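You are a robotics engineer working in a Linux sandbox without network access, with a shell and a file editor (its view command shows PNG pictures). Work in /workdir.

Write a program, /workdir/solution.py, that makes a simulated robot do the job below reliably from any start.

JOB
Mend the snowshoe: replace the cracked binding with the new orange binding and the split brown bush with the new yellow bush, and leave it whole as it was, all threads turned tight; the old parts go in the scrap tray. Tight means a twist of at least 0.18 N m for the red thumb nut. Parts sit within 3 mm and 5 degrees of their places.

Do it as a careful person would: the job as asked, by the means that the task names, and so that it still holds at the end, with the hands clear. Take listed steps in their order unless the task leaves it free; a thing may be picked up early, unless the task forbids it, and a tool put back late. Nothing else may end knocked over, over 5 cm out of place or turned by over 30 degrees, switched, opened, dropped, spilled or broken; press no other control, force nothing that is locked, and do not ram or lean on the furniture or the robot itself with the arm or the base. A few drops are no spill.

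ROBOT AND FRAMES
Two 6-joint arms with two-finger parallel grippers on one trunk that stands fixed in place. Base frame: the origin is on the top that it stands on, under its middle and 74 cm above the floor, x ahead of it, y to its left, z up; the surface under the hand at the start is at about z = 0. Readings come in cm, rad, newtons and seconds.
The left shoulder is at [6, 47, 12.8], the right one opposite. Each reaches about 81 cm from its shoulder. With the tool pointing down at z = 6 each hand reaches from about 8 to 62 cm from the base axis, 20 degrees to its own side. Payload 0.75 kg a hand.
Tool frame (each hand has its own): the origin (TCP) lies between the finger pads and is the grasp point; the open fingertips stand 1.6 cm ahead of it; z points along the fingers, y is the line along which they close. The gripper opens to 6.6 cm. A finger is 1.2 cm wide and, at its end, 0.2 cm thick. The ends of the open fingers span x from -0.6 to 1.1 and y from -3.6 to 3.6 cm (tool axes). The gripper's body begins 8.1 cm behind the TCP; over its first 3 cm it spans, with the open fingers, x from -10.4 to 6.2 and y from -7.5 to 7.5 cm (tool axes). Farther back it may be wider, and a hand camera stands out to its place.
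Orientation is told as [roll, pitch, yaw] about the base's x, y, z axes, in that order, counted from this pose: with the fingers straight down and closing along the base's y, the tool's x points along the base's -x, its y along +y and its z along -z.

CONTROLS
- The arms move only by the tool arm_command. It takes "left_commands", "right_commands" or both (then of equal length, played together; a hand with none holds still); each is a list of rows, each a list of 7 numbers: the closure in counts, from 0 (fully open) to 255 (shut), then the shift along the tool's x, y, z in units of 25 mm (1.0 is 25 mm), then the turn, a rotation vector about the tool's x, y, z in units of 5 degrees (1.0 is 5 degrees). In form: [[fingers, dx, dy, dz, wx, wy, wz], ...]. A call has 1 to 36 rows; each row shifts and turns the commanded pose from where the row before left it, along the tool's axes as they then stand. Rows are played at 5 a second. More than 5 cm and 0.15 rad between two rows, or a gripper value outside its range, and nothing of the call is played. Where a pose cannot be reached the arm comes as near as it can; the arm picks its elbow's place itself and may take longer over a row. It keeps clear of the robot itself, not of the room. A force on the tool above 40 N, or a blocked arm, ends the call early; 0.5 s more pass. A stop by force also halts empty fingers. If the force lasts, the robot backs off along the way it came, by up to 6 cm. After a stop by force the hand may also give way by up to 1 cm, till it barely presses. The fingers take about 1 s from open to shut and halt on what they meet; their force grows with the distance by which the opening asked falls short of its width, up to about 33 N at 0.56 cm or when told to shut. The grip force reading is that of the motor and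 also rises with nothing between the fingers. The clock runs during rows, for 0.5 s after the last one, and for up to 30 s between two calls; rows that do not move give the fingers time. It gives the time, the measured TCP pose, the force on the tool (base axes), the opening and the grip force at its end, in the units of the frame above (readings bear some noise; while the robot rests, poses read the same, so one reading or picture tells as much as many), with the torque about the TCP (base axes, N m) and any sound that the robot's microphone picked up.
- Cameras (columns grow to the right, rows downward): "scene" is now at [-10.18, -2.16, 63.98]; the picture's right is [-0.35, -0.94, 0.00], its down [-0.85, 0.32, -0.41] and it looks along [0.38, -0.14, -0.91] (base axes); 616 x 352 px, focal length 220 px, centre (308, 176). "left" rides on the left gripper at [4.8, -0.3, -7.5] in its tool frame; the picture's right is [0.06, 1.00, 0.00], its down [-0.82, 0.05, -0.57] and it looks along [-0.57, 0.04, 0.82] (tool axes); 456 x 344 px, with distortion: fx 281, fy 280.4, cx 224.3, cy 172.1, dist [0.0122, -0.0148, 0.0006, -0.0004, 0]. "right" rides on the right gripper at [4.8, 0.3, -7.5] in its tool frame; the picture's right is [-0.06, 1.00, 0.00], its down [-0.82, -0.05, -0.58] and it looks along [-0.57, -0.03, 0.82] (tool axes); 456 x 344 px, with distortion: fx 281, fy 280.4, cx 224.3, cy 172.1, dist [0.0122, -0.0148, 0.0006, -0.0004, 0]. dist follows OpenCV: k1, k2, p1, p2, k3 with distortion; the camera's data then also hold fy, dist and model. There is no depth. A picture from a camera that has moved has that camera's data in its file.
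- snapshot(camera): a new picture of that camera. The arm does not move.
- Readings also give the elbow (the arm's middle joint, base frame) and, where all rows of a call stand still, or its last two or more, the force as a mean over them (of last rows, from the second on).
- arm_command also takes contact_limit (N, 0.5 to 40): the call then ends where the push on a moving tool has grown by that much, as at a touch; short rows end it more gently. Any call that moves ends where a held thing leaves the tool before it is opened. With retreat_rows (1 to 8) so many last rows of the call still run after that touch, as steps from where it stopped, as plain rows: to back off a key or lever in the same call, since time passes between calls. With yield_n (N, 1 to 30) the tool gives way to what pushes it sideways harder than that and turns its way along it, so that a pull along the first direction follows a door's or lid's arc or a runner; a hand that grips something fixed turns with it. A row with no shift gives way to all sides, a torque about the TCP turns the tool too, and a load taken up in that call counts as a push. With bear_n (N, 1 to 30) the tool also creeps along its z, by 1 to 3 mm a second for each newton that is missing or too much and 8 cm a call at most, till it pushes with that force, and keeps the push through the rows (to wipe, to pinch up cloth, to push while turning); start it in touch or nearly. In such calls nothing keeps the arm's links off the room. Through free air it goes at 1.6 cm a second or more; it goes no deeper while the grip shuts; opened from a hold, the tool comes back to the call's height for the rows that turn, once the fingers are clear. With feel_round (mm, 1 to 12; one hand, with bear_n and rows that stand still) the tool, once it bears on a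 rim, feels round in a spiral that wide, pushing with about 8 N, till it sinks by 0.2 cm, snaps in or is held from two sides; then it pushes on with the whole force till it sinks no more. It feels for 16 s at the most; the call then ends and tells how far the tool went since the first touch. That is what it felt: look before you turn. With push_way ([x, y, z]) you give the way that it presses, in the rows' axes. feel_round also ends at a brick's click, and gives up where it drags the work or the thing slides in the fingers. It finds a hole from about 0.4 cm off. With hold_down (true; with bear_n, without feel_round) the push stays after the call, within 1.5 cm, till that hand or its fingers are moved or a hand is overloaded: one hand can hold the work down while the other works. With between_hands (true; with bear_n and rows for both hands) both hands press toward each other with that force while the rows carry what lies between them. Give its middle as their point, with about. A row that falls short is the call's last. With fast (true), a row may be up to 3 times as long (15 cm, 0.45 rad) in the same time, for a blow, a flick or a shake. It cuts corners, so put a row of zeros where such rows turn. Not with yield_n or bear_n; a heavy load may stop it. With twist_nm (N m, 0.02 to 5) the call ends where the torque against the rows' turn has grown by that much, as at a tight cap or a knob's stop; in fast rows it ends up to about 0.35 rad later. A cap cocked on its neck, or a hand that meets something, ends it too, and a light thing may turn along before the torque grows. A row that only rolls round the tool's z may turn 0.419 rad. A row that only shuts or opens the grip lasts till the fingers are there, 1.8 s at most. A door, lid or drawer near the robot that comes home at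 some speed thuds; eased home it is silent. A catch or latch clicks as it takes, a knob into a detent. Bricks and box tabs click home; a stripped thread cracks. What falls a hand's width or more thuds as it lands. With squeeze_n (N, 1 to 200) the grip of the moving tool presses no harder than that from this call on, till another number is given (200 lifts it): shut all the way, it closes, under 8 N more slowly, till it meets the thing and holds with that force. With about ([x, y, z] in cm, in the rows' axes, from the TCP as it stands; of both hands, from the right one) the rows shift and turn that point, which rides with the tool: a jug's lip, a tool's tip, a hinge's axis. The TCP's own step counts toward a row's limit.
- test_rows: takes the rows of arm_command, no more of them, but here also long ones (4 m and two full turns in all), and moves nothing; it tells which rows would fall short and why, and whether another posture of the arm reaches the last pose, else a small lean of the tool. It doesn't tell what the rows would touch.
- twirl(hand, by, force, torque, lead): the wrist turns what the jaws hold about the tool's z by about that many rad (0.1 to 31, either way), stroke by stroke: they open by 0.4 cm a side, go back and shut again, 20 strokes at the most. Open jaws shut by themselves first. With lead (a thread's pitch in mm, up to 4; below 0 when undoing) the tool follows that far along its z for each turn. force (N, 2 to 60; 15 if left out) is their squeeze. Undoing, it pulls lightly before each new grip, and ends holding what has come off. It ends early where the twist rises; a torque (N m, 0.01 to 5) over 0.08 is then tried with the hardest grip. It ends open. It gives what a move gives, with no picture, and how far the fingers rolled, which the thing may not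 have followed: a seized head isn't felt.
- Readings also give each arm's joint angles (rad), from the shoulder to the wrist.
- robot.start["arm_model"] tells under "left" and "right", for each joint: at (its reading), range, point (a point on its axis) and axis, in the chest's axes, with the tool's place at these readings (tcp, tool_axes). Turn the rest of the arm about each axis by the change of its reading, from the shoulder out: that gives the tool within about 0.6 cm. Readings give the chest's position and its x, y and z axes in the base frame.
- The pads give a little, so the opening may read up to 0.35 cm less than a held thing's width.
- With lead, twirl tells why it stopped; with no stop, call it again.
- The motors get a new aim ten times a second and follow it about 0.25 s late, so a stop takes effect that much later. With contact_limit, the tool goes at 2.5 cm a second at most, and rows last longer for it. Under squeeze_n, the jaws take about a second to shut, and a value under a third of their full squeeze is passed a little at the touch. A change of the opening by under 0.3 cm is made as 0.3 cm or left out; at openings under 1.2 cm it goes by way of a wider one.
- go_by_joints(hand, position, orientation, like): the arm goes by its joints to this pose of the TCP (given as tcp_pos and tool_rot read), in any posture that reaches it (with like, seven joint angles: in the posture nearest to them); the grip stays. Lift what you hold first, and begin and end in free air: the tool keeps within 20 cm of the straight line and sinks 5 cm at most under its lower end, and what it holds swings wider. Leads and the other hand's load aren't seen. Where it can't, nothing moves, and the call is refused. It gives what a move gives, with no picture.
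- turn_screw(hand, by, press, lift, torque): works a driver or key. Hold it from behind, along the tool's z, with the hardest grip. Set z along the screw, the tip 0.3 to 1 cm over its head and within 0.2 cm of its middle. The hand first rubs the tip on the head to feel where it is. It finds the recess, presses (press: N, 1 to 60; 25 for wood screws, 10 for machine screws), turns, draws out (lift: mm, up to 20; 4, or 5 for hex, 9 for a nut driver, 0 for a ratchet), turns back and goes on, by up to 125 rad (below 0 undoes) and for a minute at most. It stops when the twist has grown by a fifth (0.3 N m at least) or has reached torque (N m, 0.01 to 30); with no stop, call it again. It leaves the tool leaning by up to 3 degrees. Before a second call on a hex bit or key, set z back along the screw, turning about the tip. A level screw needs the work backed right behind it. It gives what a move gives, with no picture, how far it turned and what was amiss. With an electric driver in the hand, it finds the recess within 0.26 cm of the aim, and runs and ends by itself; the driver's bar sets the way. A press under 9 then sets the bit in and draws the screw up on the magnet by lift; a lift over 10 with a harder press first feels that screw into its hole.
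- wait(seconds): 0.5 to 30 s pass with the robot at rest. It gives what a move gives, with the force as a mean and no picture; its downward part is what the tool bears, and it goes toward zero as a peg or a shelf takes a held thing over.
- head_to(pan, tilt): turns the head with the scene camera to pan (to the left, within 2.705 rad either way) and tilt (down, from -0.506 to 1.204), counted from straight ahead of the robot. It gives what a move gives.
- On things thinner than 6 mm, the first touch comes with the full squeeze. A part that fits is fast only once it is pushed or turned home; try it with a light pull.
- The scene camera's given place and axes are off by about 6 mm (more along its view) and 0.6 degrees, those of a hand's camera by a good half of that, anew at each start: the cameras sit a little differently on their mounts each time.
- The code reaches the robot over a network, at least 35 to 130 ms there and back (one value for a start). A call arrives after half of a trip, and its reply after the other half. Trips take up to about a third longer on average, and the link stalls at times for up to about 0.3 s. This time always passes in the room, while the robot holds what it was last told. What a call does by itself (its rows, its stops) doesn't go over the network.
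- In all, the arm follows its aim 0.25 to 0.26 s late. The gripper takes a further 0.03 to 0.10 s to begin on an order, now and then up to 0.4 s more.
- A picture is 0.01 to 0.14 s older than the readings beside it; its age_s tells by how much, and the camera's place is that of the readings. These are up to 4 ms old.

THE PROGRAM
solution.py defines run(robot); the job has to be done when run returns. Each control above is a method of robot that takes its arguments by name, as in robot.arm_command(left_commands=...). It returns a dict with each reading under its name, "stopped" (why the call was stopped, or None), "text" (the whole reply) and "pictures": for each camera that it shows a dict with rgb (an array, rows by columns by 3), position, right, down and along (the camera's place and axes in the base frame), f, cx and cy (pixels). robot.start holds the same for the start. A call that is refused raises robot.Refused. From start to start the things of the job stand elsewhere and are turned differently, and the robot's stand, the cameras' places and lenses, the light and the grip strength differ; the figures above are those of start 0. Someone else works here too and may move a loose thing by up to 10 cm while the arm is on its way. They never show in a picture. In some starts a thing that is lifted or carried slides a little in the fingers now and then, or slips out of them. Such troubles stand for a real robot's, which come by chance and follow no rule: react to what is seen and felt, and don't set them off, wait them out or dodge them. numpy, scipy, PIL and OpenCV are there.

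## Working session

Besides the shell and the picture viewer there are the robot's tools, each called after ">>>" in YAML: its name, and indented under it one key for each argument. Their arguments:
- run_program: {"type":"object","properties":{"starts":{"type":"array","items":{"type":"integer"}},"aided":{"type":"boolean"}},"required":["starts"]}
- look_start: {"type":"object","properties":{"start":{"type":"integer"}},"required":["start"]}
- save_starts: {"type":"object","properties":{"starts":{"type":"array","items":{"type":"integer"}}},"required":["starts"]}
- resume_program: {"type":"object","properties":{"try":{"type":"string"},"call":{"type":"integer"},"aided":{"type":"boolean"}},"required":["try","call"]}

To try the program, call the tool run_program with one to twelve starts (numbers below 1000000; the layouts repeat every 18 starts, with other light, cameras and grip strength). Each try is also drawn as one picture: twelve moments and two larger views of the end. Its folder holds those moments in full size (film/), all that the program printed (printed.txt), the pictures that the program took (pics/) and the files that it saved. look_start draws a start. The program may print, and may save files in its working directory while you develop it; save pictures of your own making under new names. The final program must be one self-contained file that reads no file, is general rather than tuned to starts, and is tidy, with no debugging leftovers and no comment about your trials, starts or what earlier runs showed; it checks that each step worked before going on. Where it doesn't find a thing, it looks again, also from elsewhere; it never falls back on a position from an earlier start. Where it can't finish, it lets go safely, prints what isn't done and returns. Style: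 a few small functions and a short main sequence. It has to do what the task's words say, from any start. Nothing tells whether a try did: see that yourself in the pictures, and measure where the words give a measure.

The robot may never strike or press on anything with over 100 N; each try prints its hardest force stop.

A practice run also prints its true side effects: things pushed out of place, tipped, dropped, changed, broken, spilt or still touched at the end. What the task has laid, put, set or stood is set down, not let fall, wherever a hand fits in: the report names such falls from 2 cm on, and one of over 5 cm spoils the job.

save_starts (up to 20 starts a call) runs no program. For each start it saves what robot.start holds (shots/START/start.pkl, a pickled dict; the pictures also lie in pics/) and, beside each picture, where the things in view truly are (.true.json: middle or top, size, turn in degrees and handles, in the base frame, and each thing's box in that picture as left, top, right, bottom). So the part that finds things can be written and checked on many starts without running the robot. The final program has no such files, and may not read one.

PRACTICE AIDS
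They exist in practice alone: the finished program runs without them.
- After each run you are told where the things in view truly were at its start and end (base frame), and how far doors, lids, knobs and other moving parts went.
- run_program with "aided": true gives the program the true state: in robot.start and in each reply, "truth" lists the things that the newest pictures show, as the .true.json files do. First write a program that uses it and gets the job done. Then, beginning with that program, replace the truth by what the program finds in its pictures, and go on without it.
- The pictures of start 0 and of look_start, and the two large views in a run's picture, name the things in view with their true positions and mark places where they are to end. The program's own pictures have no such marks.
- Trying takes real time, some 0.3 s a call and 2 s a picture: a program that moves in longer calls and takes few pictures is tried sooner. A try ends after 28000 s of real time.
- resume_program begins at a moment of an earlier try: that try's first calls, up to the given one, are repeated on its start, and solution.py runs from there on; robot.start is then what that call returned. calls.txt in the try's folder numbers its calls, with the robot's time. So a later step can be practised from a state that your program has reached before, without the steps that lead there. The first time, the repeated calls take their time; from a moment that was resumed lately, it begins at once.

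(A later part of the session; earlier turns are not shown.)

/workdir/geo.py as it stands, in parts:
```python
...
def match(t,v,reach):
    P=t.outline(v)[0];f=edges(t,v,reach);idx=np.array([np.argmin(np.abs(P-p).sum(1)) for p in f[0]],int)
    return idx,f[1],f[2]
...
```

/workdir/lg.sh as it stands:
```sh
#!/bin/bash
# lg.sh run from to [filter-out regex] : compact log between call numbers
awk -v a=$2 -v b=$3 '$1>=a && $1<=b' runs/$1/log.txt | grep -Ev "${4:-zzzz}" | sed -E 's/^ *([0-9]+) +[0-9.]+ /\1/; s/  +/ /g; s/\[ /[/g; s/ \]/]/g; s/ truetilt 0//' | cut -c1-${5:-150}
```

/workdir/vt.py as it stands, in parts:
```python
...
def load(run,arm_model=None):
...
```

```bash
cd /workdir && ls runs | tail; ./lg.sh 018_start4 584 875 'fit snowshoe|search' 150 | grep -v '^ *[0-9]* *[0-9.]* *shut' | cut -c1-150 | head -150
```

```text
017_start12
017_start14
017_start16
017_start2
017_start3
017_start6
017_start8
018_start17
018_start3
018_start4
584 fit sound bush 0.31 [37.7 -4.77 2.47] [0. 0. -0.2] err [-1. 0.3 -0.3]
584 ===== 7 fit_and_tighten_nuts
584 mount nut
584 grasp right nut
584 find right nut
585 mv r [14.99 -21.55 14.89] tilt[0.4 0.1] q5=0.06 e=[4 -16 2 12 1 16] Fz=0.8 Tz=-0.05 gap=6.58 miss [1.2 -2.4 -1.1]
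586 fit nut 1.00 [17.15 -14.69 -0.07] [0. -0.3 0.4] err [-0.5 -1.9 -1.2]
587 mv r [17.19 -15.45 10.38] tilt[0.2 -0.8] q5=1.28 e=[9 12 -19 11 1 34] Fz=-1.5 Tz=0.07 gap=6.58 miss [0.5 -7.5 -6.2]
589 mv r [17.32 -15. 2.97] tilt[0.5 -0.3] q5=1.29 e=[8 7 -1 10 -1 28] Fz=7.2 Tz=0.13 gap=4.49 miss [1.8 -3.1 -2.6]
590 fit nut 0.96 [17.18 -14.68 0.03] [0. -0.3 0.4] err [-0.2 -1.8 -0.2]
591 mv r [17.29 -14.86 1.69] tilt[0.3 -0.4] q5=1.29 e=[6 5 3 11 -7 28] Fz=7.8 Tz=0.08 gap=4.49 miss [1.3 -1.8 -1.4]
594 ct r [17.43 -14.84 1.71] tilt[-0.8 0.7] q5=1.29 e=[6 -7 2 11 -3 26] Fz=6.2 Tz=0.08 gap=4.49 miss [2.6 -1.6 -1.3]
596 slip_on right [26.05 -4.81 4.28 0. 0. -0.]
597 mv r [17.7 -15.69 10.63] tilt[-0.4 -0.3] q5=1.30 e=[2 -23 -14 12 2 20] Fz=-11.2 Tz=-0.06 gap=2.45 miss [0.7 -5.2 -3.7]
598 mv r [26.5 -5.62 10.59] tilt[-1. -0.4] q5=1.20 e=[-4 7 -12 10 0 17] Fz=-4.9 Tz=-0.06 gap=2.45 miss [-0.1 -3.2 -4.1]
599 mv r [26.22 -5.08 7.26] tilt[-0.9 0.1] q5=1.20 e=[-5 3 8 8 -7 14] Fz=7.6 Tz=0.01 gap=2.45 miss [-2.9 2.2 -0.8]
600 fit nut 0.76 [25.87 -5.02 5.61] [-0.1 -0.6 -0.] err [-1.3 -0.2 0.6]
601 mv r [26.28 -4.93 6.36] tilt[-1.6 -0.5] q5=1.20 e=[-9 1 -2 12 -10 14] Fz=1.8 Tz=0.09 gap=2.45 miss [-1.4 -0.5 -2.4]
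606 ct r [26.32 -4.91 6.38] tilt[-1.5 -0.4] q5=1.20 e=[-1 -15 1 1 -9 23] Fz=-2.6 Tz=0.0 gap=2.45 miss [-1. -0.3 -2.2]
607 mv r [26.44 -4.87 5.93] tilt[-1.6 -0.5] q5=1.20 e=[-7 0 17 12 -21 17] Fz=10.4 Tz=0.1 gap=2.45 miss [0.3 0.1 0.3]
609 fit nut 0.69 [26.07 -4.86 4.32] [-0.2 -0.7 0.] err [-1.3 -1.6 0.7]
610 mv r [26.48 -4.88 5.86] tilt[-2.2 0.2] q5=1.19 e=[-6 10 5 9 -8 18] Fz=9.9 Tz=0.13 gap=2.42 miss [-0. -0. 1.8]
612 sight_shoe right
613 mv r [26.38 -4.96 10.89] tilt[-2. 0.4] q5=1.20 e=[-3 -31 -16 6 4 19] Fz=-10.0 Tz=-0.12 gap=4.51 miss [-1.4 -1.7 -1.1]
614 mv r [23.74 -4.95 13.03] tilt[-0.1 -0.2] q5=1.23 e=[2 -31 -1 4 -3 21] Fz=-3.9 Tz=-0.1 gap=4.51 miss [-1.1 -1.4 0.3]
616 fit nut 0.98 [26.01 -4.79 4.35] [0. 0. -0.2] err [-1.9 0.1 1.]
616 tighten nut
617 mv r [25.88 -4.76 10.68] tilt[-0.1 -0.2] q5=-2.85 e=[-8 4 -12 7 0 17] Fz=-2.1 Tz=-0.03 gap=6.6 miss [-1.3 0.3 -3.2]
619 mv r [25.99 -4.79 6.09] tilt[-0. -0.1] q5=-2.85 e=[-7 7 5 6 -6 19] Fz=6.3 Tz=-0.03 gap=4.51 miss [-0.2 0. 0.4]
621 ct r [26.03 -4.82 5.85] tilt[-0.1 -0.3] q5=-2.85 e=[-2 -14 -2 10 -5 22] Fz=-1.9 Tz=0.03 gap=3.6 miss [0.2 -0.3 15.]
625 roll r [26.06 -4.86 5.7] tilt[-0.1 -0.5] q5=2.87 e=[-2 4 -3 6 -1 25] Fz=3.7 Tz=0.06 gap=2.3
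628 roll r [25.99 -4.9 5.7] tilt[-0. -0.7] q5=-2.91 e=[-4 -13 -2 8 -4 11] Fz=0.3 Tz=-0.02 gap=3.6
631 ct r [26.01 -4.8 5.71] tilt[0.1 -0.5] q5=-2.91 e=[-2 -14 -1 5 -5 22] Fz=0.8 Tz=0.02 gap=3.6 miss [0. -0.1 13.6]
635 roll r [26.03 -4.78 5.6] tilt[0.2 -0.4] q5=2.87 e=[-3 5 -2 7 1 26] Fz=1.3 Tz=0.05 gap=2.42
638 roll r [26.04 -4.71 5.6] tilt[0.5 -0.3] q5=-2.91 e=[-4 -13 -2 10 2 15] Fz=0.3 Tz=-0.11 gap=3.62
641 ct r [26.04 -4.71 5.6] tilt[0.5 -0.4] q5=-2.92 e=[-2 -14 -1 5 4 21] Fz=-0.2 Tz=-0.06 gap=3.62 miss [0.3 0.8 12.4]
645 roll r [26.1 -4.56 5.43] tilt[0.9 -0.] q5=2.88 e=[-4 5 -3 8 4 23] Fz=2.9 Tz=0.07 gap=2.42
648 roll r [26.05 -4.52 5.39] tilt[1.1 -0.] q5=-2.91 e=[-4 -14 -2 8 0 12] Fz=-3.0 Tz=-0.11 gap=3.62
651 ct r [26.04 -4.68 5.4] tilt[1. -0.5] q5=-2.91 e=[-2 -14 -1 3 5 21] Fz=-0.4 Tz=-0.03 gap=3.62 miss [0.3 1.1 10.5]
655 roll r [26.08 -4.64 5.23] tilt[1.4 -0.4] q5=2.87 e=[-5 5 -4 8 1 26] Fz=0.7 Tz=0.08 gap=2.3
658 roll r [26.1 -4.56 5.25] tilt[1.5 -0.1] q5=-2.92 e=[-3 -13 -2 7 2 18] Fz=1.8 Tz=-0.04 gap=3.6
660 ct r [26.02 -4.75 5.23] tilt[1.5 -0.7] q5=-2.92 e=[-3 -14 -1 9 1 20] Fz=-0.3 Tz=0.02 gap=3.6 miss [0.1 0.4 8.8]
664 roll r [26.06 -4.72 4.98] tilt[1.8 -0.7] q5=2.87 e=[-4 4 -4 8 3 28] Fz=5.7 Tz=0.06 gap=2.42
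667 roll r [25.97 -4.75 4.98] tilt[1.8 -0.7] q5=-2.92 e=[-4 -12 -4 6 -2 19] Fz=-0.6 Tz=-0.04 gap=3.62
667 ct r [25.97 -4.75 4.98] tilt[1.8 -0.7] q5=-2.92 e=[-4 -12 -4 6 -2 19] Fz=-0.6 Tz=-0.04 gap=3.62 miss [-0.4 0.4 6.2]
671 roll r [26.05 -4.81 4.64] tilt[1.7 -1.1] q5=2.88 e=[-2 -1 0 7 -2 25] Fz=3.5 Tz=0.02 gap=2.26
674 roll r [26.15 -4.73 4.65] tilt[2. -0.8] q5=-2.92 e=[-2 -14 -2 9 4 19] Fz=2.7 Tz=-0.01 gap=3.65
677 ct r [26.08 -4.76 4.6] tilt[2. -1.] q5=-2.92 e=[-3 -14 -1 13 2 20] Fz=-2.6 Tz=0.04 gap=3.65 miss [0.7 0.3 2.5]
681 !! stopped in row 15 (right hand): the torque grew by the amount asked; the commanded pose is now the measured one
681 roll r [25.95 -4.92 4.45] tilt[2.1 -1.7] q5=-0.20 e=[0 0 0 0 0 0] Fz=-0.6 Tz=-0.12 gap=2.11
683 roll r [25.88 -4.93 4.42] tilt[1.9 -1.7] q5=-0.14 e=[-2 -13 -3 3 -2 23] Fz=-2.6 Tz=0.21 gap=2.11
684 roll r [25.84 -4.92 4.42] tilt[1.7 -1.7] q5=-0.08 e=[-2 -14 -2 0 -4 36] Fz=-3.0 Tz=0.39 gap=2.11
685 roll r [25.8 -4.92 4.44] tilt[1.7 -1.7] q5=-0.01 e=[-3 -13 -3 0 -4 36] Fz=-0.7 Tz=0.29 gap=2.09
686 roll r [25.78 -4.94 4.44] tilt[1.6 -1.9] q5=0.06 e=[-3 -15 0 -1 -9 33] Fz=-1.8 Tz=0.35 gap=2.09
687 roll r [25.72 -4.94 4.42] tilt[1.8 -1.9] q5=0.14 e=[-5 -14 -2 2 -7 28] Fz=-0.9 Tz=0.27 gap=2.09
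688 roll r [25.71 -4.91 4.43] tilt[1.6 -1.8] q5=0.20 e=[-4 -15 -1 -2 -7 34] Fz=-1.0 Tz=0.36 gap=2.09
689 roll r [25.67 -4.89 4.43] tilt[1.6 -1.9] q5=0.27 e=[-5 -15 0 -1 -8 40] Fz=-0.5 Tz=0.41 gap=2.09
692 fit nut 0.93 [25.84 -4.53 3.77] [0. 0. -0.2] err [-2.6 -1.3 1.2]
692 sight_shoe right
693 mv r [25.52 -4.88 11.23] tilt[1.4 -1.1] q5=0.29 e=[-2 -24 -16 0 10 6] Fz=-9.1 Tz=-0.04 gap=4.49 miss [-1.4 0.3 2.3]
694 mv r [23.73 -4.79 13.22] tilt[-0.3 0.2] q5=1.24 e=[3 -27 -2 1 -1 17] Fz=-5.6 Tz=0.0 gap=4.49 miss [-1. 0. 2.2]
696 mount nut
696 grasp right nut
696 find right nut
697 mv r [10.41 -21.96 15.11] tilt[0.3 0.6] q5=0.06 e=[8 -15 9 7 9 10] Fz=1.0 Tz=-0.07 gap=6.6 miss [2.8 2.7 1.1]
698 fit nut 1.00 [11.52 -15.7 -0.11] [0.5 -0.5 0.5] err [0.2 -3. -1.6]
699 mv r [11.43 -15.81 11.24] tilt[0.7 1.1] q5=1.46 e=[1 20 -15 6 1 10] Fz=-2.5 Tz=0.08 gap=6.6 miss [-0.8 -0.9 2.4]
701 mv r [11.71 -15.62 3.48] tilt[0.7 1.1] q5=1.46 e=[-2 19 4 9 -1 5] Fz=7.2 Tz=0.05 gap=4.49 miss [2.1 1. 2.9]
702 fit nut 1.00 [11.55 -15.69 -0.02] [0.5 -0.5 0.5] err [0.5 -2.9 -0.7]
703 mv r [11.68 -15.63 1.84] tilt[0.6 1.] q5=1.45 e=[8 16 2 6 5 10] Fz=7.3 Tz=0.01 gap=4.49 miss [1.5 0.7 0.6]
706 ct r [11.7 -15.69 1.85] tilt[0.2 0.9] q5=1.49 e=[0 -1 -3 15 7 2] Fz=-4.1 Tz=0.07 gap=4.49 miss [1.7 0.1 0.7]
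708 slip_on right [37.46 -4.74 4.28 0. 0. -0.02]
709 mv r [11.76 -15.7 10.91] tilt[0.5 1.2] q5=1.50 e=[-1 -14 -16 5 11 10] Fz=-11.0 Tz=-0.03 gap=2.35 miss [0. -0.5 -0.9]
710 mv r [37.63 -4.7 10.88] tilt[-0.4 0.6] q5=1.07 e=[-4 14 -16 -1 8 5] Fz=-4.6 Tz=-0.03 gap=2.35 miss [-0.6 -0.1 -1.2]
711 mv r [37.56 -4.45 7.51] tilt[-0.5 0.5] q5=1.07 e=[3 5 18 -4 -10 6] Fz=6.8 Tz=0.01 gap=2.35 miss [-1.2 2.4 -0.7]
712 fit nut 0.73 [37.35 -4.39 5.63] [-0.2 -0.1 -1.7] err [-1.5 0.1 0.8] truetilt 1
713 mv r [37.6 -4.73 6.85] tilt[-1.2 1.2] q5=1.06 e=[-2 -33 7 -7 -1 7] Fz=1.0 Tz=0.01 gap=2.35 miss [-0.7 0.9 0.1]
718 ct r [37.59 -4.72 7.48] tilt[-1.4 0.9] q5=1.08 e=[-1 -11 -2 -2 6 9] Fz=-3.0 Tz=-0.05 gap=2.35 miss [-0.8 0.9 6.4]
719 mv r [37.47 -4.49 6.69] tilt[-0.8 1.1] q5=1.06 e=[0 15 22 -3 -16 1] Fz=17.5 Tz=0.0 gap=2.33 miss [-2. 3.2 5.5]
721 fit nut 0.73 [37.31 -4.23 4.81] [0.7 -1. -0.8] err [-1.9 0.7 0.6] truetilt 1
722 mv r [37.67 -4.61 7.54] tilt[-1.7 1.4] q5=1.05 e=[-4 -36 -9 -4 10 8] Fz=-9.0 Tz=-0.02 gap=2.33 miss [-0.1 2.1 -0.2]
723 fit nut 0.71 [37.44 -4.52 5.69] [0.5 -0.5 -1.7] err [-1.6 0.8 1.4]
724 mv r [37.68 -4.82 6.41] tilt[-2.8 0.6] q5=1.05 e=[-3 2 12 -2 -7 6] Fz=0.4 Tz=-0.05 gap=2.33 miss [-0.2 -0.2 -3.9]
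729 ct r [37.6 -4.71 6.97] tilt[-3.4 0.8] q5=1.07 e=[0 -11 6 -6 -3 8] Fz=-5.8 Tz=-0.12 gap=2.33 miss [-1. 1. 1.7]
730 mv r [37.47 -4.48 6.66] tilt[-2.7 1.4] q5=1.04 e=[2 -31 21 -9 -16 8] Fz=4.9 Tz=0.03 gap=2.33 miss [-2.3 3.2 5.6]
732 fit nut 0.73 [37.34 -4.34 4.85] [0.4 -0.7 -1.3] err [-1.6 0.6 1.]
733 mv r [37.78 -4.65 7.82] tilt[-2.9 1.4] q5=1.04 e=[-5 -34 -2 -1 -2 7] Fz=-9.3 Tz=-0.08 gap=2.33 miss [-0.6 1.3 2.9]
734 fit nut 0.73 [37.52 -4.56 5.98] [0.3 -0.1 -1.6] err [-1.8 1.4 1.3] truetilt 1
735 mv r [37.9 -4.79 6.7] tilt[-3.5 1.3] q5=1.04 e=[-2 7 14 -5 -6 7] Fz=5.3 Tz=0.02 gap=2.33 miss [0.5 0.3 -0.8]
740 ct r [37.73 -4.72 6.85] tilt[-4. 1.4] q5=1.05 e=[0 -12 3 -5 -7 9] Fz=-1.5 Tz=0.1 gap=2.33 miss [-1.2 1. 0.6]
741 mv r [37.76 -4.48 6.69] tilt[-3.2 1.7] q5=1.04 e=[2 -10 26 -5 -16 6] Fz=10.6 Tz=0.03 gap=2.33 miss [-0.9 3.5 6.]
743 fit nut 0.71 [37.46 -4.35 4.83] [0.8 -0.4 -1.] err [-1.4 0.5 0.8] truetilt 1
744 mv r [37.81 -4.65 7.7] tilt[-3.5 1.4] q5=1.04 e=[-3 -11 -4 -3 0 12] Fz=-6.3 Tz=0.01 gap=2.33 miss [0.3 0.3 1.5]
745 fit nut 0.71 [37.51 -4.56 5.86] [0.4 0.3 -1.8] err [-1.9 1.4 1.1] truetilt 2
746 mv r [37.6 -4.54 6.69] tilt[-3.6 1.] q5=1.04 e=[2 8 13 -2 -7 5] Fz=6.2 Tz=0.06 gap=2.33 miss [-1.8 1.6 -1.1]
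751 ct r [37.68 -4.6 6.74] tilt[-3.3 0.5] q5=1.06 e=[0 -14 6 -3 -4 11] Fz=-2.8 Tz=0.01 gap=2.3 miss [-1. 1. -0.6]
752 mv r [37.8 -4.66 6.67] tilt[-3.2 1.5] q5=1.04 e=[-3 -25 13 0 -9 4] Fz=4.4 Tz=0.04 gap=2.3 miss [0.2 0.4 5.7]
754 fit nut 0.71 [37.64 -4.49 4.84] [0.9 -0.2 -1.5] err [-1.6 1.1 0.9] truetilt 2
755 mv r [37.39 -4.68 7.52] tilt[-3.8 1.3] q5=1.04 e=[4 -31 -13 -6 6 11] Fz=-9.3 Tz=-0.11 gap=2.3 miss [-2.3 0.8 -0.]
756 fit nut 0.67 [37.12 -4.61 5.7] [0.2 0.4 -1.8] err [-1.8 0.9 1.5] truetilt 2
757 mv r [37.66 -4.78 6.7] tilt[-3.8 1.] q5=1.04 e=[-2 7 15 -2 -11 5] Fz=6.3 Tz=0.06 gap=2.3 miss [0.4 -0.5 -0.7]
762 ct r [37.56 -4.61 6.78] tilt[-4.1 1.6] q5=1.05 e=[0 -11 0 -3 6 14] Fz=-0.7 Tz=-0.01 gap=2.3 miss [-0.6 1.1 0.1]
763 mv r [37.49 -4.52 6.67] tilt[-3.7 2.] q5=1.04 e=[5 21 13 -11 -8 5] Fz=19.0 Tz=0.02 gap=2.3 miss [-1.3 2.1 6.]
765 fit nut 0.69 [37.32 -4.3 4.82] [1. -0.5 -1.1] err [-1.8 1. 0.7] truetilt 1
766 mv r [37.63 -4.78 7.53] tilt[-3.7 1.4] q5=1.04 e=[-4 -36 -7 -4 6 10] Fz=-10.8 Tz=-0.09 gap=2.3 miss [-0.4 1.2 -0.3]
767 fit nut 0.71 [37.37 -4.72 5.68] [0.2 0.2 -1.9] err [-2.3 0.8 1.3] truetilt 2
768 mv r [37.4 -4.81 6.79] tilt[-3.9 1.4] q5=1.04 e=[4 15 2 -5 -1 7] Fz=7.3 Tz=-0.01 gap=2.3 miss [-2.2 0.6 -0.1]
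773 ct r [37.49 -4.76 6.67] tilt[-4. 1.7] q5=1.05 e=[0 -10 -1 -6 2 10] Fz=-4.4 Tz=-0.04 gap=2.3 miss [-1.3 1.1 -1.3]
774 mv r [37.48 -4.7 6.68] tilt[-3.8 1.7] q5=1.04 e=[4 19 16 -7 -13 4] Fz=16.1 Tz=0.03 gap=2.3 miss [-1.4 1.7 5.8]
776 fit nut 0.71 [37.31 -4.5 4.83] [0.8 -0.3 -1.4] err [-1.9 1. 0.8] truetilt 2
777 mv r [37.64 -4.85 7.58] tilt[-3.9 1.2] q5=1.03 e=[-6 -11 -6 -2 2 7] Fz=-4.5 Tz=-0.09 gap=2.3 miss [-1.1 0.9 0.5]
778 fit nut 0.73 [37.38 -4.78 5.73] [-0.1 0.3 -1.6] err [-1.2 1.2 0.8] truetilt 2
779 mv r [37.78 -4.84 6.6] tilt[-4. 1.3] q5=1.04 e=[-3 4 16 -4 -7 3] Fz=6.5 Tz=0.02 gap=2.3 miss [0.4 0.8 -1.9]
784 ct r [37.68 -4.85 6.74] tilt[-4.5 1.3] q5=1.04 e=[0 -11 1 -2 0 14] Fz=-2.0 Tz=0.0 gap=2.3 miss [-0.6 0.8 -0.5]
785 mv r [37.62 -4.79 6.33] tilt[-3.9 1.6] q5=1.04 e=[4 -32 13 -4 -8 2] Fz=1.8 Tz=0.05 gap=2.3 miss [-1.2 1.4 2.4]
787 fit nut 0.73 [37.32 -4.72 4.42] [0.1 -0.6 -1.1] err [-1.8 0.8 0.7]
788 mv r [37.66 -4.76 6.22] tilt[-4.6 1.9] q5=1.03 e=[-1 12 0 -5 -3 12] Fz=3.7 Tz=0.03 gap=2.3 miss [0.4 0.6 2.6]
790 sight_shoe right
791 mv r [37.47 -4.64 10.98] tilt[-4.9 2.2] q5=1.05 e=[-2 -33 -12 -2 8 11] Fz=-9.4 Tz=-0.13 gap=4.51 miss [-1.4 1. -0.2]
792 mv r [23.34 -4.47 12.54] tilt[-0.1 -0.1] q5=1.26 e=[-1 -27 -9 3 10 7] Fz=1.7 Tz=0.06 gap=4.51 miss [-3.1 -0.6 -4.6]
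794 fit nut 0.98 [37.4 -4.71 4.28] [0. 0. -1.8] err [-1. -0.1 0.3]
794 tighten nut
795 mv r [37.48 -4.8 11.04] tilt[-0.4 0.] q5=-2.84 e=[-1 10 -5 -2 -1 6] Fz=-5.9 Tz=-0.03 gap=6.6 miss [0.9 -0.9 0.4]
797 mv r [37.24 -4.57 6.06] tilt[-0.5 0.2] q5=-2.84 e=[3 10 11 -6 -6 7] Fz=6.7 Tz=0.06 gap=4.51 miss [-1.5 1.4 0.9]
801 ct r [37.27 -4.65 5.94] tilt[0.1 0.] q5=-2.84 e=[0 -11 -1 -4 -4 11] Fz=-2.5 Tz=0.05 gap=3.6 miss [-1.3 0.6 16.6]
805 roll r [37.22 -4.54 5.85] tilt[-0.5 0.1] q5=2.89 e=[1 5 7 0 -6 12] Fz=-0.4 Tz=0.06 gap=2.3
808 roll r [37.15 -4.53 5.88] tilt[-0.9 0.3] q5=-2.91 e=[1 -11 -1 -3 -1 6] Fz=0.5 Tz=0.05 gap=3.6
811 ct r [37.3 -4.73 5.94] tilt[-0.9 0.1] q5=-2.91 e=[-1 -10 -2 0 -4 10] Fz=-4.7 Tz=-0.03 gap=3.6 miss [-1. -0.2 16.6]
815 roll r [37.3 -4.61 5.86] tilt[-1.5 0.3] q5=2.88 e=[2 6 7 -1 -4 17] Fz=0.6 Tz=0.04 gap=2.47
818 roll r [37.26 -4.56 5.99] tilt[-1.7 0.6] q5=-2.91 e=[1 -10 1 -2 -1 9] Fz=1.7 Tz=0.0 gap=3.65
821 ct r [37.31 -4.64 5.99] tilt[-1.6 0.3] q5=-2.91 e=[-1 -11 -1 -2 4 11] Fz=-3.6 Tz=-0.04 gap=3.65 miss [-0.9 0.7 17.1]
825 roll r [37.28 -4.61 5.9] tilt[-1.9 0.5] q5=2.88 e=[1 9 0 1 1 16] Fz=2.0 Tz=0.11 gap=2.38
828 roll r [37.21 -4.55 5.87] tilt[-2.2 0.7] q5=-2.90 e=[0 -12 -1 -2 1 3] Fz=-2.8 Tz=-0.07 gap=3.67
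829 ct r [37.36 -4.67 5.9] tilt[-1.8 0.4] q5=-2.90 e=[0 -11 0 -2 0 13] Fz=-3.2 Tz=-0.01 gap=3.67 miss [-0.4 0.4 16.2]
833 roll r [37.35 -4.59 5.79] tilt[-2. 0.5] q5=2.88 e=[1 7 2 0 1 17] Fz=-0.5 Tz=0.0 gap=2.3
836 roll r [37.22 -4.53 5.81] tilt[-2.4 0.8] q5=-2.91 e=[0 -9 -3 -4 2 8] Fz=2.2 Tz=0.05 gap=3.6
839 ct r [37.36 -4.7 5.91] tilt[-2.2 0.4] q5=-2.91 e=[1 -10 1 -4 -6 13] Fz=-3.2 Tz=-0.03 gap=3.6 miss [-0.4 0.1 16.3]
843 roll r [37.27 -4.48 5.72] tilt[-2.7 0.8] q5=2.88 e=[-2 5 4 0 -2 18] Fz=-0.2 Tz=0.02 gap=2.33
846 roll r [37.22 -4.4 5.75] tilt[-2.8 1.] q5=-2.91 e=[0 -11 0 0 1 6] Fz=1.7 Tz=0.03 gap=3.62
847 ct r [37.35 -4.65 5.72] tilt[-2.4 0.4] q5=-2.91 e=[0 -11 -2 -1 6 13] Fz=-2.7 Tz=-0.03 gap=3.62 miss [-0.4 0.6 14.4]
851 roll r [37.38 -4.51 5.64] tilt[-2.6 0.9] q5=2.88 e=[1 8 2 -2 6 20] Fz=4.1 Tz=0.01 gap=2.28
854 roll r [37.37 -4.5 5.63] tilt[-2.9 1.1] q5=-2.91 e=[2 -12 0 -2 -1 9] Fz=-1.3 Tz=-0.03 gap=3.6
857 ct r [37.3 -4.63 5.62] tilt[-3.1 0.8] q5=-2.91 e=[0 -11 -1 -3 1 11] Fz=-1.5 Tz=0.0 gap=3.6 miss [-1. 0.8 13.4]
861 !! stopped in row 21 (right hand): the torque grew by the amount asked; the commanded pose is now the measured one
861 roll r [37.39 -4.65 5.53] tilt[-3.3 0.9] q5=1.03 e=[0 0 0 0 0 0] Fz=0.1 Tz=-0.32 gap=2.3
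863 roll r [37.35 -4.61 5.54] tilt[-3.5 1.] q5=1.08 e=[0 -11 0 0 0 39] Fz=-0.1 Tz=0.21 gap=2.3
864 roll r [37.35 -4.62 5.53] tilt[-3.5 1.] q5=1.15 e=[0 -12 0 0 0 37] Fz=-0.7 Tz=0.27 gap=2.3
865 roll r [37.28 -4.64 5.52] tilt[-3.6 0.9] q5=1.22 e=[-1 -11 -2 0 -1 34] Fz=-2.0 Tz=0.13 gap=2.3
866 roll r [37.28 -4.6 5.52] tilt[-3.6 0.9] q5=1.28 e=[-1 -12 1 0 -2 40] Fz=-0.1 Tz=0.31 gap=2.3
867 roll r [37.26 -4.57 5.52] tilt[-3.6 1.] q5=1.35 e=[-1 -12 -1 -1 0 48] Fz=-0.9 Tz=0.39 gap=2.3
```

```bash
cd /workdir && ./lg.sh 018_start4 867 890 'search' 150; echo; ./lg.sh 018_start4 0 890 | grep 'fit snowshoe' | awk '$1>300' | cut -c1-110; python3 - <<'E'
import pickle,numpy as np
np.set_printoptions(precision=2,suppress=True,linewidth=200)
log,views=pickle.load(open('runs/018_start4/log.pkl','rb'))
for n,name,k,r in log:
    if n in (372,373,374,380,500,600,680,681,682,683,690,700,800,860,861,862,865,870,872): print(n,r['left_tcp_pos'],r['left_contact_force'],r['left_ft_torque'])
print([r['text'] for n,name,k,r in log if n==681][0])
E
```

```text
867 roll r [37.26 -4.57 5.52] tilt[-3.6 1.] q5=1.35 e=[-1 -12 -1 -1 0 48] Fz=-0.9 Tz=0.39 gap=2.3
868 roll r [37.26 -4.57 5.52] tilt[-3.7 0.9] q5=1.41 e=[-1 -13 2 -1 -3 51] Fz=1.3 Tz=0.44 gap=2.3
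871 fit nut 0.89 [37.21 -4.51 3.75] [0. 0. -1.8] err [-0.9 0.9 1.]
871 sight_shoe right
872 mv r [37.12 -4.37 11.37] tilt[-3.7 1.8] q5=1.41 e=[-1 -28 -6 -2 4 17] Fz=-9.1 Tz=-0.01 gap=4.51 miss [-1. 1.5 3.7]
873 mv r [23.38 -4.44 13.24] tilt[0.3 0.2] q5=1.26 e=[0 -13 -6 7 3 14] Fz=3.0 Tz=0.01 gap=4.51 miss [-1.5 -1.7 2.4]
875 fit snowshoe 0.25 [31.56 -3.1 0.04] [0. 0. -14.3] err [-1.5 -0.6 0.4]
875 ===== 8 put_shoe_back
876 mv l [32.13 17.54 12.57] tilt[2. -2.] q5=-2.40 e=[-3 11 -13 -1 -2 -4] Fz=-9.8 Tz=0.04 gap=1.46 miss [1.2 -0.1 15.7]
877 mv l [34.02 47.41 25.65] tilt[1. -2.2] q5=0.05 e=[-44 -2 1 39 -9 -40] Fz=-7.7 Tz=0.06 gap=1.46 miss [0.2 4.1 8.5]
877 put_aside left
879 mv l [34.07 47.59 25.57] tilt[1.3 -1.7] q5=0.05 e=[-46 24 13 34 -6 -42] Fz=4.7 Tz=0.01 gap=4.56 miss [0.7 5.9 7.7]
879 put_aside right
881 mv r [34.88 -46.78 24.4] tilt[-0.4 1.5] q5=0.04 e=[6 -40 20 -21 13 28] Fz=5.2 Tz=-0.11 gap=4.51 miss [8.8 2.2 -4.]

316 fit snowshoe 0.26 [31.93 -4.77 0.02] [0. 0. 0.] err [-1.7 -0.7 0.2]
368 fit snowshoe 0.24 [31.9 -4.76 0.04] [0. 0. -0.] err [-2. -0.6 0.4]
420 fit snowshoe 0.25 [31.88 -4.8 0.03] [0. 0. -0.] err [-2.2 -1. 0.3]
584 fit snowshoe 0.26 [31.85 -4.83 0.03] [0. 0. -0.2] err [-1.7 -0.4 0.3]
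616 fit snowshoe 0.24 [31.83 -4.82 0.07] [0. 0. -0.2] err [-1.9 -0.2 0.7]
696 fit snowshoe 0.23 [31.66 -4.6 0.04] [0. 0. -1.4] err [-1.8 -0.1 0.4]
794 fit snowshoe 0.25 [31.52 -4.52 0.05] [0. 0. -1.8] err [-2.2 -0.2 0.5]
875 fit snowshoe 0.25 [31.56 -3.1 0.04] [0. 0. -14.3] err [-1.5 -0.6 0.4]
372 [32.18, 17.01, 2.83] [0.7, 2.8, 22.9] [0.09, 0.42, 0.01]
373 [32.18, 17.01, 2.83] [0.2, 1.6, 23.7] [0.36, 0.46, -0.08]Traceback (most recent call last):
  File "<stdin>", line 5, in <module>
KeyError: 'left_tcp_pos'
```

View /workdir/runs/018_start4/film.png

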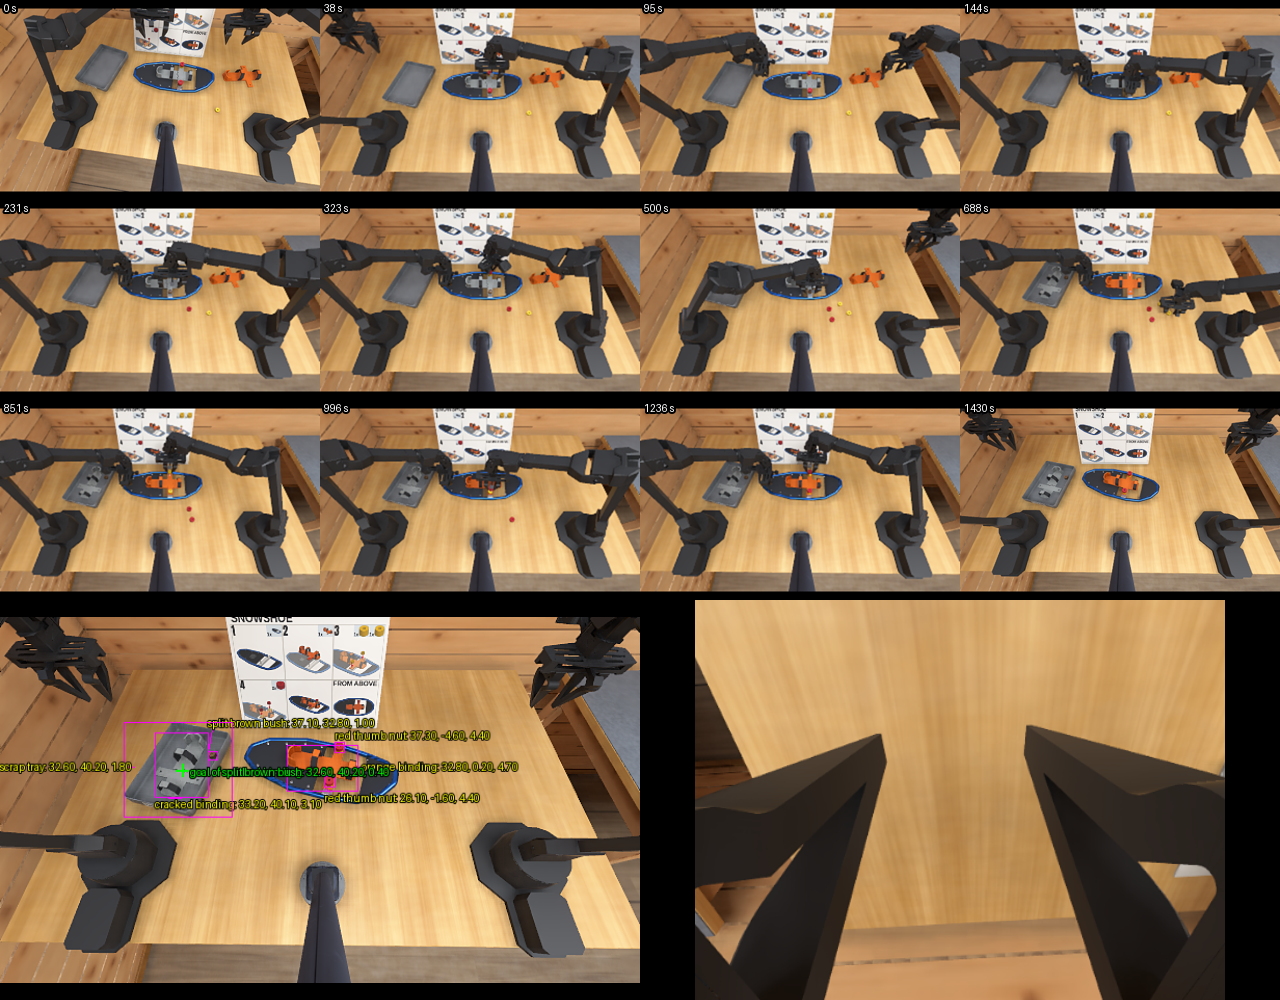

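```bash
cd /workdir && python3 - <<'E'
import pickle,numpy as np
np.set_printoptions(precision=2,suppress=True,linewidth=200)
log,views=pickle.load(open('runs/018_start4/log.pkl','rb'))
for n,name,k,r in log:
    if n in (372,373,380,500,600,680,681,682,683,686,689,690,700,800,860,861,862,865,867,868,870,872) and 'left_tcp_pos' in r: print(n,r['left_tcp_pos'],r['left_contact_force'],r['left_ft_torque'],r['left_joint angles'])
print([r['text'] for n,name,k,r in log if n==681][0])
E
```

```text
372 [32.18, 17.01, 2.83] [0.7, 2.8, 22.9] [0.09, 0.42, 0.01] [0.859, 0.293, 0.0, 1.878, -0.012, 0.934, 2.402]
373 [32.18, 17.01, 2.83] [0.2, 1.6, 23.7] [0.36, 0.46, -0.08] [0.859, 0.293, 0.0, 1.878, -0.012, 0.934, 2.402]
380 [32.18, 17.01, 2.83] [-0.6, 2.4, 22.7] [0.1, 0.39, 0.0] [0.859, 0.293, 0.0, 1.878, -0.012, 0.934, 2.402]
680 [32.31, 17.03, 2.86] [-0.4, 2.9, 20.1] [0.14, 0.32, 0.01] [0.857, 0.293, 0.0, 1.88, -0.014, 0.93, 2.4]
681 [32.31, 17.02, 2.88] [-1.9, 2.5, 3.3] [-0.07, -0.17, -0.07] [0.855, 0.293, 0.0, 1.88, -0.012, 0.93, 2.4]
682 [32.31, 17.02, 2.88] [-0.8, 0.7, 1.4] [-0.08, -0.16, -0.06] [0.855, 0.293, 0.0, 1.88, -0.012, 0.93, 2.398]
683 [32.31, 17.02, 2.88] [-1.2, 1.7, 2.0] [0.0, -0.08, -0.05] [0.855, 0.293, 0.0, 1.88, -0.012, 0.93, 2.398]
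686 [32.36, 17.07, 2.88] [-0.8, 2.0, 0.7] [-0.24, -0.14, 0.01] [0.853, 0.293, 0.0, 1.88, -0.012, 0.93, 2.398]
689 [32.47, 17.17, 2.87] [-1.4, 2.0, 1.6] [-0.19, -0.07, 0.06] [0.85, 0.293, 0.0, 1.88, -0.012, 0.93, 2.396]
690 [32.47, 17.17, 2.87] [-0.6, 2.5, 0.9] [-0.08, -0.06, -0.02] [0.85, 0.293, 0.0, 1.88, -0.012, 0.93, 2.396]
700 [32.44, 17.15, 2.87] [-0.7, 2.7, -0.2] [0.11, -0.06, -0.05] [0.85, 0.293, 0.0, 1.88, -0.01, 0.93, 2.396]
800 [32.42, 17.12, 2.89] [-0.6, 1.7, -0.1] [0.03, -0.1, -0.03] [0.852, 0.293, 0.0, 1.88, -0.01, 0.93, 2.396]
860 [32.41, 17.11, 2.89] [-0.1, 1.4, 0.0] [0.0, -0.06, -0.03] [0.852, 0.293, 0.0, 1.88, -0.01, 0.93, 2.396]
861 [32.41, 17.11, 2.89] [-0.9, 2.0, -0.9] [0.02, -0.08, -0.05] [0.852, 0.293, 0.0, 1.88, -0.01, 0.93, 2.396]
862 [32.41, 17.11, 2.89] [-1.3, 1.1, -0.4] [0.0, -0.09, -0.02] [0.852, 0.293, 0.0, 1.88, -0.01, 0.93, 2.396]
865 [32.41, 17.11, 2.89] [-1.3, 1.2, -0.2] [-0.01, -0.09, -0.03] [0.852, 0.293, 0.0, 1.88, -0.01, 0.93, 2.396]
867 [32.42, 17.11, 2.89] [-1.0, 0.9, 0.5] [0.04, 0.02, 0.04] [0.852, 0.293, 0.0, 1.88, -0.01, 0.93, 2.396]
868 [32.42, 17.11, 2.89] [-0.6, 1.0, 0.1] [0.08, 0.06, 0.02] [0.852, 0.293, 0.0, 1.88, -0.01, 0.93, 2.396]
870 [32.42, 17.11, 2.89] [-0.9, 1.0, -0.2] [0.09, 0.02, -0.03] [0.852, 0.293, 0.0, 1.88, -0.01, 0.93, 2.396]
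872 [32.42, 17.11, 2.89] [-0.8, 0.0, 0.1] [0.05, 0.02, 0.01] [0.852, 0.293, 0.0, 1.88, -0.01, 0.93, 2.396]
time_s: 1129.5
left_tcp_pos: [32.31, 17.02, 2.88]
left_tool_rot: [-0.033, 0.021, 1.536]
left_contact_force: [-1.9, 2.5, 3.3]
left_ft_torque: [-0.07, -0.17, -0.07]
left_finger_gap: 1.46
left_finger_force: 0.1
left_joint angles: [0.855, 0.293, 0.0, 1.88, -0.012, 0.93, 2.4]
left_elbow: [15.4, 36.21, 39.8]
right_tcp_pos: [26.05, -5.42, 4.22]
right_tool_rot: [0.028, 0.019, 1.305]
right_contact_force: [-3.1, -7.8, -0.6]
right_ft_torque: [0.5, -0.12, -0.12]
right_finger_gap: 2.11
right_finger_force: 32.7
right_joint angles: [1.112, 0.487, 0.0, 1.508, 0.024, 1.171, -0.204]
right_elbow: [14.59, -29.68, 36.5]
right joints allow a turn about the tool's z of: [3.142, -2.793]
chest position: [-0.0, 0.0, 12.81]
chest axes: [[1.0, 0.0, 0.0001], [0.0, 1.0, 0.0001], [-0.0001, -0.0001, 1.0]]
head pan, tilt: [0.002, 1.1]
stopped in row 15 (right hand): the torque grew by the amount asked; the commanded pose is now the measured one
```

```bash
cd /workdir && cat > e5.py <<'E'
import re,sys,numpy as np
import matplotlib; matplotlib.use('Agg'); import matplotlib.pyplot as plt
runs=sys.argv[1:]
fig,ax=plt.subplots(len(runs),2,figsize=(16,3.3*len(runs)),squeeze=False)
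for i,run in enumerate(runs):
    for j,side in enumerate('rl'):
        d=[]
        for l in open(f'runs/{run}/log.txt'):
            m=re.match(r'\s*(\d+) .*? (mv|ct|roll) '+side+r' .*e=\[(.*?)\] Fz=(\S+) Tz=(\S+)',l)
            if m: d.append([int(m[1]),*map(float,m[3].split()),float(m[5])])
            if '!!' in l: ax[i,j].axvline(int(l.split()[0]),color='k',lw=.5)
        d=np.array(d)
        for k in (0,3,5): ax[i,j].plot(d[:,0],d[:,1+k],'.',label=f'e{k}',ms=4)
        ax[i,j].set_ylim(-40,50);ax[i,j].grid();ax[i,j].legend();ax[i,j].set_title(run+side)
plt.tight_layout();plt.savefig('e5.png',dpi=80)
E
python3 e5.py 018_start4 018_start3 018_start17 || echo nomatplotlib
```

```text
nomatplotlibTraceback (most recent call last):
  File "/workdir/e5.py", line 2, in <module>
    import matplotlib; matplotlib.use('Agg'); import matplotlib.pyplot as plt
    ^^^^^^^^^^^^^^^^^
ModuleNotFoundError: No module named 'matplotlib'
```

```bash
cd /workdir && cat > e5.py <<'E'
import re,sys,numpy as np
for run in sys.argv[1:]:
    for side in 'rl':
        d=[];st=[]
        for l in open(f'runs/{run}/log.txt'):
            m=re.match(r'\s*(\d+) .*? (mv|ct|roll) '+side+r' .*e=\[(.*?)\] Fz=(\S+) Tz=(\S+)',l)
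            if m: d.append([int(m[1]),*map(float,m[3].split()),float(m[5])])
            if '!!' in l: st.append(int(l.split()[0]))
        d=np.array(d)
        print(run,side,'stops',st)
        print('  '+' '.join(f'{a}:({np.median(s[:,1]):.0f},{np.median(s[:,4]):.0f},{np.median(s[:,6]):.0f})' for a in range(0,900,30) for s in [d[(d[:,0]>=a)&(d[:,0]<a+30)]] if len(s)>1))
E
python3 e5.py 018_start4 018_start3 018_start17
```

```text
018_start4 r stops [681, 861]
  0:(1,2,-1) 30:(-1,4,0) 60:(0,4,7) 90:(-1,4,10) 120:(0,3,8) 150:(-2,3,12) 180:(-1,4,16) 210:(-2,4,20) 240:(8,7,27) 300:(-3,0,22) 330:(-5,5,18) 360:(0,7,22) 390:(-1,6,22) 420:(-3,6,20) 450:(-7,3,17) 480:(-8,4,18) 510:(-7,5,19) 540:(-10,6,14) 570:(2,10,18) 600:(-4,7,19) 630:(-3,7,21) 660:(-3,3,25) 690:(0,1,7) 720:(-1,-4,8) 750:(0,-4,7) 780:(0,-2,9) 810:(0,-2,12) 840:(0,0,20) 870:(0,-2,17)
018_start4 l stops [681, 861]
  0:(-2,-2,-2) 30:(-1,-6,3) 240:(2,-4,0) 270:(-1,-1,-4) 300:(-3,7,-12) 870:(-44,34,-40)
018_start3 r stops []
  0:(-1,7,-1) 30:(-4,4,-9) 60:(1,9,1) 90:(1,10,1) 120:(-1,9,6) 150:(-1,10,10) 180:(0,9,12) 210:(-0,10,14) 240:(-1,9,13) 270:(-1,9,20) 300:(-1,11,23) 330:(0,12,21) 420:(40,11,55) 450:(-4,12,22) 480:(-4,11,19) 510:(-5,10,22) 540:(-6,10,20)
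018_start3 l stops []
  0:(-2,-2,-5) 30:(0,-0,-4) 60:(-1,2,-2) 330:(-1,0,-3) 360:(0,-3,-3) 390:(-2,0,-4) 420:(-3,1,-7) 540:(-6,4,-6)
018_start17 r stops [196, 626]
  0:(0,3,0) 30:(-2,4,-2) 60:(0,4,2) 90:(-0,6,6) 120:(-2,3,9) 150:(-2,3,8) 180:(-2,2,4) 210:(-2,-1,-4) 240:(-1,1,2) 270:(-3,7,2) 300:(-5,8,-3) 330:(-8,8,-2) 360:(-6,8,-1) 390:(-5,-2,2) 420:(-13,14,-15) 450:(-7,7,-8) 480:(-7,5,-5) 510:(-6,5,-2) 540:(-10,7,-6) 570:(-10,6,-6) 600:(-9,4,-2) 630:(-3,-3,12)
018_start17 l stops [196, 626]
  0:(-2,-1,-3) 30:(-4,0,-7) 300:(3,-8,3) 330:(-5,20,-16) 360:(-6,17,-15) 390:(0,-2,-7) 630:(-40,36,-38)
```

```bash
cd /workdir && sed -n 60,64p runs/018_start3/calls.txt | cut -c1-600; ./lg.sh 018_start3 60 200 | grep -E ' (roll|shut) ' | sed -E 's/.*(roll|shut).*q5=(\S+) e=\[(.*)\].*Tz=(\S+).*/\1 \2 [\3] \4/' | paste - - - - | cut -c1-170; python3 - <<'E'
import pickle,numpy as np
log,views=pickle.load(open('runs/018_start3/log.pkl','rb'))
for n,name,k,r in log:
    if 100<=n<=112 and name=='arm_command': print(n,len(k['right_commands']),k['right_commands'][0])
E
```

```text
60 137.6 s arm_command
61 140.0 s arm_command
62 145.6 s arm_command
63 145.6 s snapshot
64 149.7 s arm_command
shut 2.89 [0 -21 -12 4 7 1] -0.06	roll -2.89 [1 -22 -7 9 -5 -5] -0.13	roll 2.89 [1 -24 -5 8 5 7] 0.07	shut 2.89 [0 -19 -14 9 7 1] -0.04
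roll -2.89 [0 -21 -9 10 0 -9] -0.03	roll 2.89 [1 -21 -7 7 1 11] 0.04	shut 2.89 [2 -19 -15 11 9 1] 0.01	roll -2.89 [1 -22 -8 13 1 -9] -0.01
roll 2.89 [1 -22 -8 8 6 5] 0.05	shut 2.89 [1 -23 -10 10 6 0] 0.02	roll -2.89 [2 -23 -4 11 2 -12] -0.08	roll 2.90 [2 -25 -1 6 -1 1] 0.03
shut 2.89 [0 -21 -10 7 7 3] 0.06	roll -2.90 [1 -20 -8 8 9 1] -0.01	roll 2.89 [1 -21 -5 6 4 5] 0.05	shut 2.88 [1 -22 -9 11 -3 3] -0.02
roll -2.90 [1 -22 -6 10 -5 -1] -0.01	roll 2.89 [1 -21 -6 7 8 6] 0.02	shut 2.89 [2 -19 -15 12 13 2] 0.05	121 raised Missed('the jaws did not shut on the nut')
shut 2.88 [-2 -25 -11 9 5 4] 0.04	roll -2.90 [-2 -25 -8 6 4 1] -0.07	roll 2.89 [0 -26 -3 9 3 12] 0.05	shut 2.88 [-2 -26 -6 9 1 2] -0.06
roll -2.91 [-1 -25 -7 7 5 6] 0.03	roll 2.89 [1 -25 -7 9 9 14] 0.08	shut 2.88 [-2 -26 -7 8 3 5] -0.07	roll -2.90 [-3 -26 -5 11 0 -4] -0.05
roll 2.89 [-1 -25 -7 10 8 11] 0.0	shut 2.88 [0 -26 -9 5 4 10] 0.01	roll -2.90 [-2 -25 -6 7 1 -5] -0.06	roll 2.88 [-1 -25 -5 9 2 15] 0.02
shut 2.87 [-3 -25 0 6 -3 6] -0.01	roll -2.91 [-3 -25 -1 6 1 5] -0.03	roll 2.88 [-1 -25 -4 9 2 18] 0.05	shut 2.85 [-1 -26 -6 3 0 12] 0.03
roll -2.91 [-4 -25 -7 9 2 8] -0.04	roll 2.89 [-1 -26 -3 10 5 14] 0.04	shut 2.86 [1 -25 -10 5 5 14] 0.0	roll -2.91 [-1 -25 -3 10 -3 7] -0.01
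roll 2.88 [0 -25 -3 9 4 18] 0.08	shut 2.85 [0 -26 -8 6 3 12] -0.03	roll -2.91 [-1 -27 -5 8 0 7] -0.04	
100 3 [115, 0.0168339, 0.0706195, -0.0654936, 0.0046523, -0.0277592, 0.0200623]
101 3 [115, 0.0010168, 0.0439945, -0.0156184, -0.0617263, 0.0245256, -0.0632304]
102 3 [115, 0.0019804, 0.0751788, -0.0248724, -0.0476086, 0.0050298, -0.0011023]
103 1 [115, -0.0194382, 0.105321, 0.0106345, -0.1199865, -0.0225515, -0.0256453]
104 1 [255, 0.0, 0.0, 0.0, 0.0, 0.0, 0.0]
105 16 [255, 0.0, 0.0, 0.0, -0.0, 0.0, -4.4244503]
106 1 [115, 0.0, 0.0, 0.0, 0.0, 0.0, 0.0]
107 16 [115, 0.0, -0.0, -0.0, 0.0, 0.0, 4.4308736]
108 3 [115, 0.0175014, 0.0521351, -0.085388, -0.010255, 0.0162826, -0.0373578]
109 3 [115, -0.0010004, 0.0432692, -0.0054138, -0.0430733, 0.0179203, -0.0466404]
110 3 [115, 0.0103309, 0.0576554, -0.0003522, -0.0706952, 0.0226906, -0.0351743]
111 1 [115, 0.0126083, 0.079396, -0.0187131, -0.0922996, 0.0092755, -0.0203154]
112 1 [255, 0.0, 0.0, 0.0, 0.0, 0.0, 0.0]
```

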